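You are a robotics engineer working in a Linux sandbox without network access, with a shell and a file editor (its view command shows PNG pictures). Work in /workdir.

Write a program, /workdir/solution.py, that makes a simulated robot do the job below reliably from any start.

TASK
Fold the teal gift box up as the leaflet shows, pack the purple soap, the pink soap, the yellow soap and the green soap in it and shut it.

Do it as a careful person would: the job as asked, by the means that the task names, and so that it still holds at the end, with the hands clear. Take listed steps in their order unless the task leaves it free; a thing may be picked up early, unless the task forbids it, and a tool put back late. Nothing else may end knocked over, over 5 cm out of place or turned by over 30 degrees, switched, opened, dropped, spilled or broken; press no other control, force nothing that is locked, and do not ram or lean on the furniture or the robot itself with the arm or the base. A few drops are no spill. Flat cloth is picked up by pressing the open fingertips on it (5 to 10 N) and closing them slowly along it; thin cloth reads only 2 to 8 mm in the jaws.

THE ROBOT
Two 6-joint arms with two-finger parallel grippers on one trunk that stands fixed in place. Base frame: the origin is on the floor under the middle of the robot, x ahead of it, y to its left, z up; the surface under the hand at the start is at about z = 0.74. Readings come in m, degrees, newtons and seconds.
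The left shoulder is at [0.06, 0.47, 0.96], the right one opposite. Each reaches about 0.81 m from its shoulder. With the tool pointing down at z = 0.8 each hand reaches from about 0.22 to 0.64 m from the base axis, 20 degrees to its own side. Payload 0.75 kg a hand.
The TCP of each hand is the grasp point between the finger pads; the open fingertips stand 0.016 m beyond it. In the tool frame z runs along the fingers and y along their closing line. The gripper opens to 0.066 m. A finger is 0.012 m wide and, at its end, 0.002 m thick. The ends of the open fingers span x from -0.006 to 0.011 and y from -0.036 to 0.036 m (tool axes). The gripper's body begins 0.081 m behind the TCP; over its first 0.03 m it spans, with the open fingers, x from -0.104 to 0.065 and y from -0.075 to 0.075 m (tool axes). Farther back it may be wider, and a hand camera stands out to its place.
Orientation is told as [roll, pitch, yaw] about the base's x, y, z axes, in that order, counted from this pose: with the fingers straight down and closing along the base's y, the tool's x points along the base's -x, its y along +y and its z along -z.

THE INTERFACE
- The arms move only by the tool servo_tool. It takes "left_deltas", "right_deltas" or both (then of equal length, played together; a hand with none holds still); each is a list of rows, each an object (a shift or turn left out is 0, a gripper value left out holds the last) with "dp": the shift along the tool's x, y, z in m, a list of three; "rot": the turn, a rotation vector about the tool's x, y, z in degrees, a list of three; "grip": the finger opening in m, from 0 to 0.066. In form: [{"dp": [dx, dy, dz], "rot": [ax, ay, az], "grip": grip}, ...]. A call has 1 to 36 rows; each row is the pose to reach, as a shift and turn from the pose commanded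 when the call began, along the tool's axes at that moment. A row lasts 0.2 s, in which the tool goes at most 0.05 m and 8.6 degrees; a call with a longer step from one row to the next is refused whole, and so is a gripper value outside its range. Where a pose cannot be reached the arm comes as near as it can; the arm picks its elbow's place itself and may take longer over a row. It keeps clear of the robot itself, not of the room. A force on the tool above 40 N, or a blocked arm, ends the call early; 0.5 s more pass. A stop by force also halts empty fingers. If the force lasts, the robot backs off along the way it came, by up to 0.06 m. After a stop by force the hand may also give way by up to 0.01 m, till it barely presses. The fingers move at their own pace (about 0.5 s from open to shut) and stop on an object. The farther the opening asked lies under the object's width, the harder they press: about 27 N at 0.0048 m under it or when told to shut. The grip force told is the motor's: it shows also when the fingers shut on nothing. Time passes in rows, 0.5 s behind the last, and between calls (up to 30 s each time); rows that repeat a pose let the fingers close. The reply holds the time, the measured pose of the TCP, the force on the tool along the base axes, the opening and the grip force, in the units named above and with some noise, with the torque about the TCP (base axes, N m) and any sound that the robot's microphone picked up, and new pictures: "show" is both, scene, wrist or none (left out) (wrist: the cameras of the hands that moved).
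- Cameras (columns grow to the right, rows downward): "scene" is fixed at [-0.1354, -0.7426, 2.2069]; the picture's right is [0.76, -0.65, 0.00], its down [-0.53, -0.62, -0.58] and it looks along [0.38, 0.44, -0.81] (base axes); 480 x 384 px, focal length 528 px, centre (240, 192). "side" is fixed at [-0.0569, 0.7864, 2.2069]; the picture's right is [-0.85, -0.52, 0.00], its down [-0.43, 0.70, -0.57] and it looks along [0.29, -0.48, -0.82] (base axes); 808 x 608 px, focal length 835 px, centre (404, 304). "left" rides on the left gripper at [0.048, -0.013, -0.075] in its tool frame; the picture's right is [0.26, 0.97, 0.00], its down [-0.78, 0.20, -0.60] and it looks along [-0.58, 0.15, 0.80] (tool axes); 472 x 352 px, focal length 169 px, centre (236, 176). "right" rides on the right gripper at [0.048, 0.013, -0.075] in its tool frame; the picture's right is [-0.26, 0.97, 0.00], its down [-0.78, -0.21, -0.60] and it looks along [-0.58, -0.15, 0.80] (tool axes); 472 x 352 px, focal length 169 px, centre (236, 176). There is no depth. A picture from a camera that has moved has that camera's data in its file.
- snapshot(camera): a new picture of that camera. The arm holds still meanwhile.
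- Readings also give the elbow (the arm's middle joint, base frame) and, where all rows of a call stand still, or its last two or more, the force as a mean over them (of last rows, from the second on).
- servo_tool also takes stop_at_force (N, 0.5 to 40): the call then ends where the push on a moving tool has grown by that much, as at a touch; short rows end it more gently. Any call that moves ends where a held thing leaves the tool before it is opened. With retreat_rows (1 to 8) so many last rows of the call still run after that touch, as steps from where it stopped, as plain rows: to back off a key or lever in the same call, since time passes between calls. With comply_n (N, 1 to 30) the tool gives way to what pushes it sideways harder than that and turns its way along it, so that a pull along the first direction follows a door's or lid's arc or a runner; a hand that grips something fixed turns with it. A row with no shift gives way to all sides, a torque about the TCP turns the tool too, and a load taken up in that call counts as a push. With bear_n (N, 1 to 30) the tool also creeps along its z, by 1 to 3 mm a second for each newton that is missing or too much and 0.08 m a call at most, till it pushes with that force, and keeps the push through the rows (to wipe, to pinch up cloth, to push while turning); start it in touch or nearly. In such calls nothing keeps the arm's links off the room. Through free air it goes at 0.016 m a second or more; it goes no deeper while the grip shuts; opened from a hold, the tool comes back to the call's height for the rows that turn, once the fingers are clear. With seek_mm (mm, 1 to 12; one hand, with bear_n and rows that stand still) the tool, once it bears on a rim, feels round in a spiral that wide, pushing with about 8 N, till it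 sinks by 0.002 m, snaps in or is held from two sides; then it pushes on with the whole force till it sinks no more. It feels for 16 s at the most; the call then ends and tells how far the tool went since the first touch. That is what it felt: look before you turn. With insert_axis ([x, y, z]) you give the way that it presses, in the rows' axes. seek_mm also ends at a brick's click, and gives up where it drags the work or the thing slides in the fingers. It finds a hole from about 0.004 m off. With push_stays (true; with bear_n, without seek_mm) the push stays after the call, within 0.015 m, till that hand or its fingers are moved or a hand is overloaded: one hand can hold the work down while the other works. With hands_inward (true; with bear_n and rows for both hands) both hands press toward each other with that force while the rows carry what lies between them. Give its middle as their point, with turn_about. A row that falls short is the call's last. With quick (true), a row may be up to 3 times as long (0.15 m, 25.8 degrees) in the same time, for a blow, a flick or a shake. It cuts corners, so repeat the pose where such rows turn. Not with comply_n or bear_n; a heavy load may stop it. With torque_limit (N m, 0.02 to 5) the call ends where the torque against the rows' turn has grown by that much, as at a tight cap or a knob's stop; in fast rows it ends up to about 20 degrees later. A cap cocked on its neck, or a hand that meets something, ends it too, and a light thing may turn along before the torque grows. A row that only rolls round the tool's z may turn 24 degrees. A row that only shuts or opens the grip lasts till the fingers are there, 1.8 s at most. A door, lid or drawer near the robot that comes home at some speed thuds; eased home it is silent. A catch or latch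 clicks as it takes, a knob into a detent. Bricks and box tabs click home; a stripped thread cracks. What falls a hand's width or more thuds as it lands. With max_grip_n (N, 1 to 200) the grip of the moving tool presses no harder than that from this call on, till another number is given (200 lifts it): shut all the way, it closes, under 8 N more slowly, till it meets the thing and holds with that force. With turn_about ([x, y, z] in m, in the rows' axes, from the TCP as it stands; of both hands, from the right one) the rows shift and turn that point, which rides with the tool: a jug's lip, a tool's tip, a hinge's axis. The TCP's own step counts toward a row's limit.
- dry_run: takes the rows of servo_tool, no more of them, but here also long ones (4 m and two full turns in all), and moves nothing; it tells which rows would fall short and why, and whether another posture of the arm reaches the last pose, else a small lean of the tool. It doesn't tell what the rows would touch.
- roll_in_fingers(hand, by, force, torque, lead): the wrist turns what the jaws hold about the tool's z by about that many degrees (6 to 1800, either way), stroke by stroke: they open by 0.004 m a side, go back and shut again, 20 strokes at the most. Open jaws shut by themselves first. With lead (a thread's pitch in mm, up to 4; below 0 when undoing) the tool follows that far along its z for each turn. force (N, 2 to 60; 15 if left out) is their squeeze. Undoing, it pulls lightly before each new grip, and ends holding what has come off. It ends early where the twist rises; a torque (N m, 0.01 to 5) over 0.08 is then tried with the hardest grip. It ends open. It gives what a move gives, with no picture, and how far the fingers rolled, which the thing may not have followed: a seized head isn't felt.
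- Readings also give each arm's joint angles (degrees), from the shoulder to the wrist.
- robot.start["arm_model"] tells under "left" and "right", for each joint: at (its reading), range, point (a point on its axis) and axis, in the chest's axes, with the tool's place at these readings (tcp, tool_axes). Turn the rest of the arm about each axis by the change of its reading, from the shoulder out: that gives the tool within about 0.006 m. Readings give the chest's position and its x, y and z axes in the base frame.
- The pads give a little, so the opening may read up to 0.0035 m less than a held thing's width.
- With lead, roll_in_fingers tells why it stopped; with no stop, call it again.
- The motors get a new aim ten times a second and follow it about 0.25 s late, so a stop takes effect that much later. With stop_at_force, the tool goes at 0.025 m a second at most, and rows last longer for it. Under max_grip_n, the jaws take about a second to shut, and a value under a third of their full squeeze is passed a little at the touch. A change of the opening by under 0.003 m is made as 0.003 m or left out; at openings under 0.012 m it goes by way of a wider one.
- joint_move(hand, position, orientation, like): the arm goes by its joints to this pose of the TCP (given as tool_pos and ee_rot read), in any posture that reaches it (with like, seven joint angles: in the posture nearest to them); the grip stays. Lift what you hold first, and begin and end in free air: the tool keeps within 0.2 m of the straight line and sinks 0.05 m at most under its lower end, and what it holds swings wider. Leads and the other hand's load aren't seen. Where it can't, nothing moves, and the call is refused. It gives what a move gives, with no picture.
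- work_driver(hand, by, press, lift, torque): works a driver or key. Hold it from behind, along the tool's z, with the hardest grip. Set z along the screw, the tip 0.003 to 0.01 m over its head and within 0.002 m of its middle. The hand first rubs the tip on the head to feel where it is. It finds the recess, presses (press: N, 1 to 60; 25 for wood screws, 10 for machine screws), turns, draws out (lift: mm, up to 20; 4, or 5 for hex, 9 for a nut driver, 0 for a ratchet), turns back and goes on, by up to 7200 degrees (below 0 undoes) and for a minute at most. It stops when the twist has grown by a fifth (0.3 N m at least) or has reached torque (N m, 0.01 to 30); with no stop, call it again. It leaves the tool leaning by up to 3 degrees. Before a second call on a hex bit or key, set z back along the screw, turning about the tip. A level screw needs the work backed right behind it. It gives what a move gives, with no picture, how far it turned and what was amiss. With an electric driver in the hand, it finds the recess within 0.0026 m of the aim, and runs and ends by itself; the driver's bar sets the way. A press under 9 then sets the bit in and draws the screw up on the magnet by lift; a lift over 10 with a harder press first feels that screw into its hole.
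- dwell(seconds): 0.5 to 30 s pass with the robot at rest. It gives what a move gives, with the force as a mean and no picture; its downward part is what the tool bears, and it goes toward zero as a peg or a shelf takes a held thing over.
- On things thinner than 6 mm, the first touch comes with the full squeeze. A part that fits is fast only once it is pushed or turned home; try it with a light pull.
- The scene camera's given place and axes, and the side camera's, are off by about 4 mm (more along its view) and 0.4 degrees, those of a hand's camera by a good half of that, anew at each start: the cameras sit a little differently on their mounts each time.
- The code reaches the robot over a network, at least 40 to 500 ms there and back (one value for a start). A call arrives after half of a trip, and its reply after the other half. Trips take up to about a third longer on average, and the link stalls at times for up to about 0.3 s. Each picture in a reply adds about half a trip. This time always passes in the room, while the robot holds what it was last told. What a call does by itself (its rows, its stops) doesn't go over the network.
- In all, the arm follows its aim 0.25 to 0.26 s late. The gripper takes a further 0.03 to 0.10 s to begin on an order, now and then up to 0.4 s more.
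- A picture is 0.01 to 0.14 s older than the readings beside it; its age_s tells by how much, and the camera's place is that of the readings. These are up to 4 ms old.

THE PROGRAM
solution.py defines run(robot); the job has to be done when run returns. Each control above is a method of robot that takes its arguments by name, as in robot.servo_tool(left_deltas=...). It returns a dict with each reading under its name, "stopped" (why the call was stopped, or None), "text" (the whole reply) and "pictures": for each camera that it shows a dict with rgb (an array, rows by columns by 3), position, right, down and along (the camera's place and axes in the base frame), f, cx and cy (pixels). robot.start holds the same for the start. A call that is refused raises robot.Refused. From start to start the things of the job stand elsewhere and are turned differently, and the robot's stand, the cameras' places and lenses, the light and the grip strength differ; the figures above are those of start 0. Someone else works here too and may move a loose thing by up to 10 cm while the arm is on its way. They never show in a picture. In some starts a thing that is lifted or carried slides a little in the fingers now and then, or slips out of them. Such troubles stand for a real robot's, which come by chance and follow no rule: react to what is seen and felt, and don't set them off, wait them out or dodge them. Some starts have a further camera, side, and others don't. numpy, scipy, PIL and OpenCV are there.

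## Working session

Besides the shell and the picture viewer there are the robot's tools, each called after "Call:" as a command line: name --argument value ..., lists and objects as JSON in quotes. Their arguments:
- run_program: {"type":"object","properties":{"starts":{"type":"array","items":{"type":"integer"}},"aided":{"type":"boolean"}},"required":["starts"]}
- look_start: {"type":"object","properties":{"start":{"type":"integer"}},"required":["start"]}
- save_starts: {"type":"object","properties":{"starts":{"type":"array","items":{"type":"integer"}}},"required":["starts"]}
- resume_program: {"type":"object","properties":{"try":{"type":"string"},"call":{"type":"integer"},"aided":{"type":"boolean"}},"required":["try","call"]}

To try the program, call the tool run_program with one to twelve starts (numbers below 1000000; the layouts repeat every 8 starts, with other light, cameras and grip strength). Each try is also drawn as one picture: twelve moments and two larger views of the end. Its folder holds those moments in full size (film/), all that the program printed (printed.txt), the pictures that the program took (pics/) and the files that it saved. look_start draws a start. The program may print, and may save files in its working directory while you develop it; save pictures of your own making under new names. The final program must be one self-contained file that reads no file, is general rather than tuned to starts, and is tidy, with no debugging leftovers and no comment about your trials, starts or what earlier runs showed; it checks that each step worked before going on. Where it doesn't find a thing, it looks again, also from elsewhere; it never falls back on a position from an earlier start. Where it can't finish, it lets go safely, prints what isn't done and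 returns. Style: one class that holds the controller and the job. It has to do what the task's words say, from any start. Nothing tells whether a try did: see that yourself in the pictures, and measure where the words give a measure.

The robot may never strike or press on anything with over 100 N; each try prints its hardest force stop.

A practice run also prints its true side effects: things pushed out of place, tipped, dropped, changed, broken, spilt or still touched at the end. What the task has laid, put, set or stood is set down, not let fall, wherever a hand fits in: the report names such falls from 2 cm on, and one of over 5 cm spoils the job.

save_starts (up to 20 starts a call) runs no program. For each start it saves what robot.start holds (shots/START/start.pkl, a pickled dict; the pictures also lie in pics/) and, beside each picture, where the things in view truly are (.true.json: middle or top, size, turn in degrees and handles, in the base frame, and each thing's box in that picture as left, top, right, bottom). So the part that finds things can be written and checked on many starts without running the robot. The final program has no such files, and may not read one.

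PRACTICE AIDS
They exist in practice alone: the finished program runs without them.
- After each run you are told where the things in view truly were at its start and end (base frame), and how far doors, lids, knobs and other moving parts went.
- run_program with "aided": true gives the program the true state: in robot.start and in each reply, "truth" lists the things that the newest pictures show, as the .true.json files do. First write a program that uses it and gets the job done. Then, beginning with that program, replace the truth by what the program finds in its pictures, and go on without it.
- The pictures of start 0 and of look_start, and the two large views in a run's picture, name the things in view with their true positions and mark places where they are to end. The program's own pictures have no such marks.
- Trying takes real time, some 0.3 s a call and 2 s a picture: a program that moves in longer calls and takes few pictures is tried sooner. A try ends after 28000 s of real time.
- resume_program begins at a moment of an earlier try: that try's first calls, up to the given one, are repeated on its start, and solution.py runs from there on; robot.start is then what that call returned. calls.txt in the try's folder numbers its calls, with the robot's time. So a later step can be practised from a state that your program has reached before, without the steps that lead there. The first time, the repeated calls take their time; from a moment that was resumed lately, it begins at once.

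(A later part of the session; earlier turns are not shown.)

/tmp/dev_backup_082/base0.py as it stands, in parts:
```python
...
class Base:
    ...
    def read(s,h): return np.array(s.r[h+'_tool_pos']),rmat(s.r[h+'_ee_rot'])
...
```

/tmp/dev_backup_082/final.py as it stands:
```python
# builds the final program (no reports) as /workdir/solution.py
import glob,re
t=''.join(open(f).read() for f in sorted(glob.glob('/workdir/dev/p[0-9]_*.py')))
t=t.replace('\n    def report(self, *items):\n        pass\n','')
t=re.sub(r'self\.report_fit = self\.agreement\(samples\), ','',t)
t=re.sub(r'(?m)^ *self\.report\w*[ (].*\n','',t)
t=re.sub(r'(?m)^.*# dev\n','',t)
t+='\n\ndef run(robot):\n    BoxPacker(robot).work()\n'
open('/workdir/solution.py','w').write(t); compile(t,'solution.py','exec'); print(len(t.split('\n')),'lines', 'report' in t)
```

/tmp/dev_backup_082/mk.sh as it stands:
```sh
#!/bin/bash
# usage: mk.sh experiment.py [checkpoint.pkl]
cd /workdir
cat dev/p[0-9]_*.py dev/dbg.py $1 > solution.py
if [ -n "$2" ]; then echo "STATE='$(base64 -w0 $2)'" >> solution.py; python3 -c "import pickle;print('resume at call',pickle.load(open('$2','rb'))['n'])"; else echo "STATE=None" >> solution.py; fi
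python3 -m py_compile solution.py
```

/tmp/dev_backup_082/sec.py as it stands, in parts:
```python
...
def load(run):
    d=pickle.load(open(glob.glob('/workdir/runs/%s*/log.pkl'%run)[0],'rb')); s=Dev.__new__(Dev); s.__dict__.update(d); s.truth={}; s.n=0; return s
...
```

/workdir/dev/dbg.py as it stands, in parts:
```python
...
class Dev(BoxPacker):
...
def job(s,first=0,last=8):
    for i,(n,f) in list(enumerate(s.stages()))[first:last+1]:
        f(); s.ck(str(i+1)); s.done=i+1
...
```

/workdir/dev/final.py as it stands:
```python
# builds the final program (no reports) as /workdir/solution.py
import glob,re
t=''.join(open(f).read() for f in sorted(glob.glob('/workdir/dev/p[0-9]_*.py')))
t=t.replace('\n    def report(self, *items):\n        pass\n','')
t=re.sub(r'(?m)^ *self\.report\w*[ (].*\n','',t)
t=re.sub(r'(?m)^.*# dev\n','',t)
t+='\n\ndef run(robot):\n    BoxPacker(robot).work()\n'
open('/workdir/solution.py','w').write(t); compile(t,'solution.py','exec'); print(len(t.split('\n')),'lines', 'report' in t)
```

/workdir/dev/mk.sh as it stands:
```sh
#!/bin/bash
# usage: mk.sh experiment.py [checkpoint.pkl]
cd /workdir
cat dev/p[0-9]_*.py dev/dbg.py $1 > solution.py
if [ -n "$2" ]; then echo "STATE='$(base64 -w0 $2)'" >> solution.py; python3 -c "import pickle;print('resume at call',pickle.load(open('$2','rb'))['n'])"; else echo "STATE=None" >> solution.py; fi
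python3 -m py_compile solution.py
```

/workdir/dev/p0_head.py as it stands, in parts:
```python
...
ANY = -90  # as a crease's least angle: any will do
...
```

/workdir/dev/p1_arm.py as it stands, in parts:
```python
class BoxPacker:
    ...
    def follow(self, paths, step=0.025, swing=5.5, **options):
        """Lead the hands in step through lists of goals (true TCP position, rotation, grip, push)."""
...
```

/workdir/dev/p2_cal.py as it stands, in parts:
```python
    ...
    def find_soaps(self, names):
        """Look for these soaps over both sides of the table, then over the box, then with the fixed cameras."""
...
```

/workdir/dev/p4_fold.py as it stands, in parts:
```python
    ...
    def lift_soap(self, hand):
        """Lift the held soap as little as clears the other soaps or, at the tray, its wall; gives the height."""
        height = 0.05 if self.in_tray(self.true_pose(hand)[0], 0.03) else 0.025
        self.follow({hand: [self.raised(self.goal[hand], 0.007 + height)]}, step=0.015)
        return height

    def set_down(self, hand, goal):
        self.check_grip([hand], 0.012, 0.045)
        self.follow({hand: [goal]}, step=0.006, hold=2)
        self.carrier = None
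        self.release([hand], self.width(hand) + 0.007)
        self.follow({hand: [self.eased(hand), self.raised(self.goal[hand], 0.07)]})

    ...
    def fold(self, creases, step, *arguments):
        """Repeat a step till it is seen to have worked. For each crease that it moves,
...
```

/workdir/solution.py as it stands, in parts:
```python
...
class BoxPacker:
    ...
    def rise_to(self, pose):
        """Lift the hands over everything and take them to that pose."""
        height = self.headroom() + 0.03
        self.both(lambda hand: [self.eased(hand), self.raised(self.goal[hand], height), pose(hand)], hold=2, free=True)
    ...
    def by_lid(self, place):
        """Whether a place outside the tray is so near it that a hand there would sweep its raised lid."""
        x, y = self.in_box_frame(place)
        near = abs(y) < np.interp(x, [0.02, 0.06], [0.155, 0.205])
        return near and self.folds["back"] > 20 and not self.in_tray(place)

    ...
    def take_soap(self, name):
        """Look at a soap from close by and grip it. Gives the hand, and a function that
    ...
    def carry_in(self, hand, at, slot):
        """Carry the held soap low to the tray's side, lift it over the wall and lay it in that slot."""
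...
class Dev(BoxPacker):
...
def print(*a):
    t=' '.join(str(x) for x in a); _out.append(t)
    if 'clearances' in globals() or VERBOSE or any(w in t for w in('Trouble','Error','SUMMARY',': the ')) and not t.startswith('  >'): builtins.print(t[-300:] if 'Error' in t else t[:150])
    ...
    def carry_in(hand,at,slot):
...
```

```bash
cd /workdir; python3 dev/final.py; cat > dev/reachmap.py <<'E'
import pickle,sys,copy
from multiprocessing import Pool
exec(open('/workdir/solution.py').read())
d=pickle.load(open('/workdir/runs/090_start34/ck_7.pkl','rb'))
class D(BoxPacker):
    def __init__(s): s.__dict__.update(copy.deepcopy(d)); s.j=[]
    def play(s,tracks,**k):
        for h,t in tracks.items():
            s.aim[h],s.grip[h]=t[-1][:2]; s.j+=[(x[0]+s.offset[h]) for x in t]
    def shot(s,*a): return None
    def find_soap(s,*a): return True
    def look(s,*a,**k): pass
    def check_grip(s,*a): pass
    def width(s,h): return .0353
    def read_joints(s,h): return s.aim[h]
def one(a):
    x,y,yaw=a; s=D(); s.box=np.array([s.edge+.105,0,s.box[2],0]); s.rise_to(s.over_box); s.j=[]
    s.soaps['pink']=np.array([x,y,s.box[2],yaw]); st='t'
    if s.by_lid(s.soaps['pink']): return 'L'
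    try:
        h,at=s.take_soap('pink'); st='c'; s.carry_in(h,at,.0245*np.sign(y)); st='r'; s.rise_to(s.over_box)
    except Trouble as t: return st
    J=np.array(s.j); j=np.abs(np.diff(J,axis=0)).max()
    return '.' if j<20 else 'j'
if __name__=='__main__':
    xs=np.arange(.28,.73,.04); ys=np.arange(.17,.46,.04); yaws=(-85,-60,-30,0,30,60,85)
    with Pool() as p:
        for y in list(ys)+[-.21,-.33]:
            r=p.map(one,[(x,y,w) for x in xs for w in yaws]); print('%5.2f'%y,' '.join(''.join(r[i*7:i*7+7]) for i in range(len(xs))))
    print('     ',' '.join('%-7.2f'%x for x in xs))
E
nproc; time python3 dev/reachmap.py
```

```text
1570 lines False
2
 0.17 ....... ....... ....... LLLLLLL LLLLLLL LLLLLLL LLLLLLL LLLLLLL LLLLLLL LLLLLLL LLLLLLL LLLLLLL
 0.21 ....... ....... ....... ....... ....... ....... ....... ....... ......t j....tt j....tt ttttttt
 0.25 ....... ....... ....... ....... ....... ....... ....... ....... ......t j.....t jj...tt t..tttt
 0.29 ....... ....... ....... ....... ....... ....... ....... ....... ....... j.....t jj...tt t....tt
 0.33 ....... ....... ....... ....... ....... ....... ....... ....... ....... ......t j.....t t....tt
 0.37 ..jj... ....... ....... ....... ....... ....... ....... ....... ....... ....... j.....t tjj..tt
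 0.41 ..jj... ....... ....... ....... ....... ....... ....... ....... ....... ....... j.....t tjj..tt
 0.45 ..jj... ....... ....... ....... ....... ....... ....... ....... ....... ....... j...... tjj...t
-0.21 jjjjjjj jjjjjjj jjjjjjj jjjjjjj jjjjjjj jjjjjjj jjjjjjj jjjjjjj tjjjjjj tjjjjjj ttjjjjt ttttttt
-0.33 jjjjjjj jjjjjjj jjjjjjj jjjjjjj jjjjjjj jjjjjjj jjjjjjj jjjjjjj jjjjjjj jjjjjjj tjjjjjj ttjjjjt
      0.28    0.32    0.36    0.40    0.44    0.48    0.52    0.56    0.60    0.64    0.68    0.72   
real	0m30.457s
user	0m57.954s
sys	0m0.097s
```

```bash
cd /workdir; grep -n "40 N\|stopped" runs/089_start34/calls.txt | cut -c1-260 | head; sed -n 478,487p runs/089_start34/calls.txt | cut -c1-330; cat runs/089_start34/printed.txt; cat dev/from.sh dev/stops.py
```

```text
478 1076.1 s servo_tool
479 1077.1 s servo_tool
480 1078.3 s servo_tool
481 1079.6 s servo_tool
482 1081.6 s servo_tool
483 1083.4 s servo_tool
484 1089.3 s servo_tool
485 1105.0 s dwell
486 1106.7 s servo_tool
487 1106.8 s snapshot
pack soap: the left hand holds 0.0 mm
pack soap: the right hand holds 0.8 mm
shut lid: the arm was stopped in row 2 (right hand): the force on the tool passed its limit at 40 N (the readings are from after the stop); the commanded pose is now the measured one
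The box is folded, packed and shut.
#!/bin/bash
# from.sh RUN K : build for resuming after stage K of that run
cd /workdir; printf "def main(s):\n    job(s,$2,${3:-8})\n" > dev/from.py; dev/mk.sh dev/from.py runs/$1*/ck_$2.pkl
# stops.py run: where the arms were at each stop
import sys; a=sys.argv; sys.argv=['x']; __name__='lg'; exec(open('/workdir/dev/sec.py').read())
for f in sorted(glob.glob('/workdir/runs/%s*/log.pkl'%a[1])):
    s=load(f.split('/')[-2])
    for l in s.log:
        r=l['r']
        if r.get('stopped'):
            at(s,l['n']); h='left' if 'left hand' in r['stopped'] else 'right'
            print(f.split('/')[-2],l['n'],re.sub(r'the force on the tool passed its limit at|\(the read.*|stopped in','',r['stopped'])[:70],np.round(r[h+'_joint angles']).astype(int)[[0,1,3,4,5,6]],'tip',(s.tip(h)*1000).round().astype(int),'f1',(s.tip(h,1)*1000).round().astype(int),'box',s.box.round(3)[[0,1,3]])
```

```bash
cd /workdir; sed -n 455,492p runs/089_start34/calls.txt | awk '{printf "%s:%s:%s  ", $1,$2,substr($4,1,4)}'; echo; ls runs/089_start34 runs/089_start34/film; ls runs/089_start34/pics | awk -F_ '$1>450 && $1<492' | grep png | tr '\n' ' '
```

```text
455:1034.6:serv  456:1036.5:serv  457:1042.8:serv  458:1043.0:snap  459:1043.2:snap  460:1048.5:serv  461:1048.7:snap  462:1048.9:snap  463:1052.0:serv  464:1053.1:serv  465:1058.6:serv  466:1060.2:serv  467:1061.7:serv  468:1063.2:serv  469:1065.5:serv  470:1065.6:snap  471:1065.8:snap  472:1067.7:serv  473:1069.0:serv  474:1070.3:serv  475:1071.5:serv  476:1073.3:serv  477:1075.0:serv  478:1076.1:serv  479:1077.1:serv  480:1078.3:serv  481:1079.6:serv  482:1081.6:serv  483:1083.4:serv  484:1089.3:serv  485:1105.0:dwel  486:1106.7:serv  487:1106.8:snap  488:1107.0:snap  489:1112.9:serv  490:1113.1:snap  491:1113.3:snap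  492:1116.3:serv  
runs/089_start34:
calls.txt
film
film.png
pics
printed.txt
solution.py

runs/089_start34/film:
00_0s.png
01_48s.png
02_85s.png
03_130s.png
04_190s.png
05_272s.png
06_386s.png
07_538s.png
08_741s.png
09_877s.png
10_1028s.png
11_1200s.png
456_left.png 457_right.png 459_right.png 469_left.png 470_right.png 472_right.png 476_left.png 477_right.png 485_left.png 486_right.png 488_right.png 
```

```bash
cd /workdir; cat > dev/midt.py <<'E'
def main(s):
    s.find_soaps(['green']); h,at=s.take_soap('green'); p=np.array([.50,-.185,s.box[2],10]); s.follow({h:[at(p,s.lift_soap(h))]},step=.015); s.set_down(h,at(p,-.001))
    print('TEST moved'); s.fold({'tuck':(0,ANY)},s.wait,1); print('TEST cleared',s.soaps)
    job(s,5,8)
Dev.ck=lambda s,n:None
E
dev/mk.sh dev/midt.py runs/090_start34/ck_5.pkl
```

```text
resume at call 234
```

Call:
resume_program --try "090_start34" --call 234 --aided true

```text
start 34: the program ran to its end; ended at 1214 s after 334 calls; force stops 0; side effects: none; picture: runs/095_start34/film.png
truly, at the start (base frame, m): teal gift box middle [0.395, 0.04, 0.741], turned -89.0 degrees; purple soap middle [0.426, 0.257, 0.749], turned -124.0 degrees; teal gift box inside top [0.397, 0.04, 0.743], turned -89.0 degrees; pink soap middle [0.587, 0.273, 0.749], turned -65.0 degrees; yellow soap middle [0.304, -0.189, 0.749], turned -130.0 degrees; green soap middle [0.476, -0.22, 0.749], turned -68.0 degrees; teal gift box left side middle [0.392, 0.172, 0.741], turned to 0.0 degrees (shut 90.0, open 0.0); teal gift box left front ear middle [0.311, 0.17, 0.741], turned to 0.0 degrees (shut 90.0, open 0.0); teal gift box left back ear middle [0.471, 0.173, 0.741], turned to 0.0 degrees (shut 90.0, open 0.0); teal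 gift box right front ear middle [0.317, -0.094, 0.741], turned to 0.0 degrees (shut 90.0, open 0.0); teal gift box right side middle [0.399, -0.093, 0.741], turned to 0.0 degrees (shut 90.0, open 0.0); teal gift box front wall middle [0.316, 0.038, 0.741], turned to -0.0 degrees (shut 90.0, open 0.0); teal gift box wall top middle [0.292, 0.037, 0.741], turned to -0.0 degrees (shut 90.0, open 0.0); teal gift box left lid wing middle [0.549, 0.165, 0.741], turned to 0.0 degrees (shut 90.0, open 0.0); teal gift box inner wall middle [0.268, 0.037, 0.741], turned to -0.0 degrees (shut 90.0, open 0.0); teal gift box back wall middle [0.475, 0.041, 0.741], turned to -0.0 degrees (shut 90.0, open 0.0)
truly, at the end (base frame, m): teal gift box middle [0.371, 0.056, 0.741], turned -178.0 degrees; purple soap middle [0.396, 0.05, 0.752], turned -177.0 degrees; teal gift box inside top [0.371, 0.054, 0.743], turned -178.0 degrees; pink soap middle [0.445, 0.052, 0.752], turned -179.0 degrees; yellow soap middle [0.35, 0.049, 0.752], turned -179.0 degrees; green soap middle [0.298, 0.049, 0.752], turned -178.0 degrees; teal gift box wall top middle [0.369, 0.112, 0.783], turned to 80.6 degrees (shut 90.0, open 0.0); teal gift box front wall middle [0.369, 0.115, 0.762], turned to 89.3 degrees (shut 90.0, open 0.0); teal gift box lid flap middle [0.37, 0.104, 0.766], turned to 86.3 degrees (shut 90.0, open 0.0); teal gift box inner wall middle [0.369, 0.108, 0.764], turned to 98.2 degrees (shut 90.0, open 0.0); teal gift box left front ear middle [0.455, 0.115, 0.762], turned to 89.5 degrees (shut 90.0, open 0.0); teal gift box lid middle [0.371, 0.049, 0.783], turned to 93.0 degrees (shut 90.0, open 0.0); teal gift box right front ear middle [0.283, 0.109, 0.762], turned to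 89.5 degrees (shut 90.0, open 0.0); teal gift box left lid wing middle [0.477, 0.055, 0.768], turned to 95.8 degrees (shut 90.0, open 0.0); teal gift box left side middle [0.483, 0.06, 0.762], turned to 89.6 degrees (shut 90.0, open 0.0); teal gift box right lid wing middle [0.266, 0.048, 0.768], turned to 95.8 degrees (shut 90.0, open 0.0)
truly, parts that move: teal gift box left side turns from 90 (shut) to 0 (open) degrees: 0 at the start, 0 to 127.2 on the way, 89.6 at the end; teal gift box left front ear turns from 90 (shut) to 0 (open) degrees: 0 at the start, 0 to 142.6 on the way, 89.5 at the end; teal gift box left back ear turns from 90 (shut) to 0 (open) degrees: 0 at the start, -0.4 to 144.3 on the way, 93 at the end; teal gift box right front ear turns from 90 (shut) to 0 (open) degrees: 0 at the start, -0.1 to 140.5 on the way, 89.5 at the end; teal gift box right side turns from 90 (shut) to 0 (open) degrees: 0 at the start, 0 to 132.4 on the way, 88.5 at the end; teal gift box front wall turns from 90 (shut) to 0 (open) degrees: -0 at the start, -3.7 to 92.5 on the way, 89.3 at the end; teal gift box wall top turns from 90 (shut) to 0 (open) degrees: -0 at the start, -2.3 to 93.9 on the way, 80.6 at the end; teal gift box left lid wing turns from 90 (shut) to 0 (open) degrees: 0 at the start, 0 to 160.8 on the way, 95.8 at the end
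pack soap: the right hand holds 0.0 mm
SUMMARY done 9 calls 568 back=91 front=89 inner=98 lbe=93 lfe=90 ls=90 lw=96 lid=93 rbe=93 rfe=90 rs=88 rw=96 top=81 tuck=86
```

```bash
cd /workdir; cut -c1-150 runs/095_start34/out.txt | head -40; tail -3 runs/095_start34/out.txt | cut -c1-200
```

```text
239 green 0.62 [ 0.478  -0.248   0.7398  0.    ] err [2 1 1]
TEST moved
250 ins:fold a0.98 mv [-3 -1  0] err [-2.2  0.1  0.2] tuck=-1~1(-0.0)
250 purple 0.37 [  0.425    0.2708   0.7398 -42.75  ] err [-1 15 -9]
253 green 0.41 [ 0.501  -0.181   0.7398  9.    ] err [2 5 0]
255 green 0.64 [ 0.501  -0.184   0.7398 10.5   ] err [2 2 2]
268 ins:clear_table a0.98 mv [0 0 0] err [-2.4  0.4  0.2] 
TEST cleared {'purple': array([  0.4245,   0.2493,   0.7398, -35.25  ]), 'pink': array([ 0.587 ,  0.269 ,  0.7398, 29.625 ]), 'yellow': array([ 0.311 
271 app:take_tray a0.98 mv [2 2 0] err [-0.2  2.7 -0.1] 
277 app:get_under a0.99 mv [ 0 -2 -1] err [ 0.1  1.8 -0.4] 
279 tipped | inner=88 | ([0.346, -0.052, 0.752], 0.0, 10) | err L [3 0 1] R [ 0 -1  0] Ft 0.1 -0.2
284 held | lw=23 | ([0.348, -0.05, 0.742], 1.0, 0) | err L [ 2  4 -6] R [2 3 2] Ft -0.4 0.3
286 steer | lw=129 | ([0.348, -0.051, 0.742], 1.0, 0) | err L [3 3 0] R [2 2 2] Ft -1.7 0.2
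287 steer | lw=144 | ([0.348, -0.051, 0.742], 1.0, 0) | err L [ 3  2 -1] R [2 2 2] Ft -1.7 0.2
288 steer | lw=149 | ([0.348, -0.051, 0.742], 1.0, 0) | err L [3 3 1] R [2 2 2] Ft -1.8 0.2
289 steer | lw=156 | ([0.348, -0.051, 0.742], 1.0, 0) | err L [3 2 0] R [2 2 2] Ft -1.9 0.2
290 flap over | lw=161 | ([0.348, -0.051, 0.742], 1.0, 0) | err L [ 0 -2 -1] R [2 2 2] Ft -1.3 0.2
294 ins:fold a0.98 mv [-1  0  1] err [-0.7  0.6  0. ] lw=99~2(95.9)
294 purple 0.39 [  0.4248   0.2708   0.7398 -60.    ] err [ -1  15 -26]
294 yellow 0.33 [ 0.307  -0.2847  0.7398 -6.    ] err [ -5 -32  -6]
294 green 0.22 [ 0.495  -0.247   0.7398  0.    ] 
297 app:take_tray a0.98 mv [0 1 0] err [-0.6  1.3  0.1] 
303 app:get_under a0.94 mv [0 2 0] err [ 0.8  1.7 -0.2] 
305 tipped | inner=90 top=90 | ([0.346, 0.053, 0.752], 0.0, 10) | err L [ 0  3 -2] R [0 2 2] Ft -0.5 0.1
310 held | lw=96 rw=24 | ([0.348, 0.05, 0.742], 0.0, 0) | err L [ 1 -1  2] R [ 4 -2 -2] Ft 0.2 -0.5
312 steer | rw=135 | ([0.348, 0.05, 0.742], 0.0, 0) | err L [ 1 -1  1] R [1 0 0] Ft 0.2 -1.4
313 steer | rw=144 | ([0.348, 0.05, 0.742], 0.0, 0) | err L [ 1 -1  1] R [ 0 -1  1] Ft 0.2 -1.0
314 steer | rw=150 | ([0.348, 0.05, 0.742], 0.0, 0) | err L [ 1 -1  1] R [ 1 -1  2] Ft 0.2 -0.8
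315 steer | rw=158 | ([0.348, 0.05, 0.742], 0.0, 0) | err L [ 1 -1  1] R [1 0 1] Ft 0.2 -0.7
316 flap over | rw=161 | ([0.348, 0.05, 0.742], 0.0, 0) | err L [ 1 -1  1] R [1 0 0] Ft 0.2 -0.7
320 ins:fold a0.98 mv [-1 -4  0] err [-1.2 -0.2  0. ] rw=99~2(95.9)
320 purple 0.37 [ 0.4235  0.2643  0.7398 -1.5   ] err [-2  9 32]
320 green 0.24 [ 0.495  -0.247   0.7398  0.    ] 
323 app:take_tray a0.97 mv [ 1 -2  0] err [-0.3 -2.7  0.2] 
329 app:get_under a0.96 mv [9 0 1] err [ 7.5 -0.2  0.4] 
331 tipped | inner=92 rw=96 top=89 | ([0.384, 0.087, 0.751], -90.0, 9) | err L [0 0 0] R [ 1  3 -1] Ft 0.0 0.7
336 held | tuck=13 | ([0.39, 0.089, 0.742], 269.0, 0) | err L [ 4 -1  2] R [-1  1 -2] Ft -0.2 0.2
338 steer | tuck=72 | ([0.39, 0.09, 0.742], 269.0, 0) | err L [ 4 -1  1] R [ 0 -4 -2] Ft -0.2 -2.4
339 steer | tuck=87 | ([0.39, 0.09, 0.742], 269.0, 0) | err L [ 4 -1  1] R [ 1 -3 -1] Ft -0.2 -2.8
340 steer | tuck=97 | ([0.39, 0.09, 0.742], 269.0, 0) | err L [ 4 -1  1] R [ 1 -3  0] Ft -0.2 -3.2
563 pressed | back=91 lbe=93 lid=93 rbe=93 tuck=88 | ([0.371, 0.056, 0.741], -88.0, 0) | err L [-2 -1  2] R [ 7 -3  0] Ft 0.4 -0.7
568 ins:settled_lid a0.97 mv [ 4 10  1] err [ 2.2  0.6 -0.5] back=83~1(90.7) lid=93~1(93.0) tuck=97~9(86.3)
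SUMMARY done 9 calls 568 back=91 front=89 inner=98 lbe=93 lfe=90 ls=90 lw=96 lid=93 rbe=93 rfe=90 rs=88 rw=96 top=81 tuck=86
```

```bash
cd /workdir; python3 dev/final.py; awk 'length>120' solution.py; cp solution.py dev/final_096.py
```

```text
1570 lines False
```

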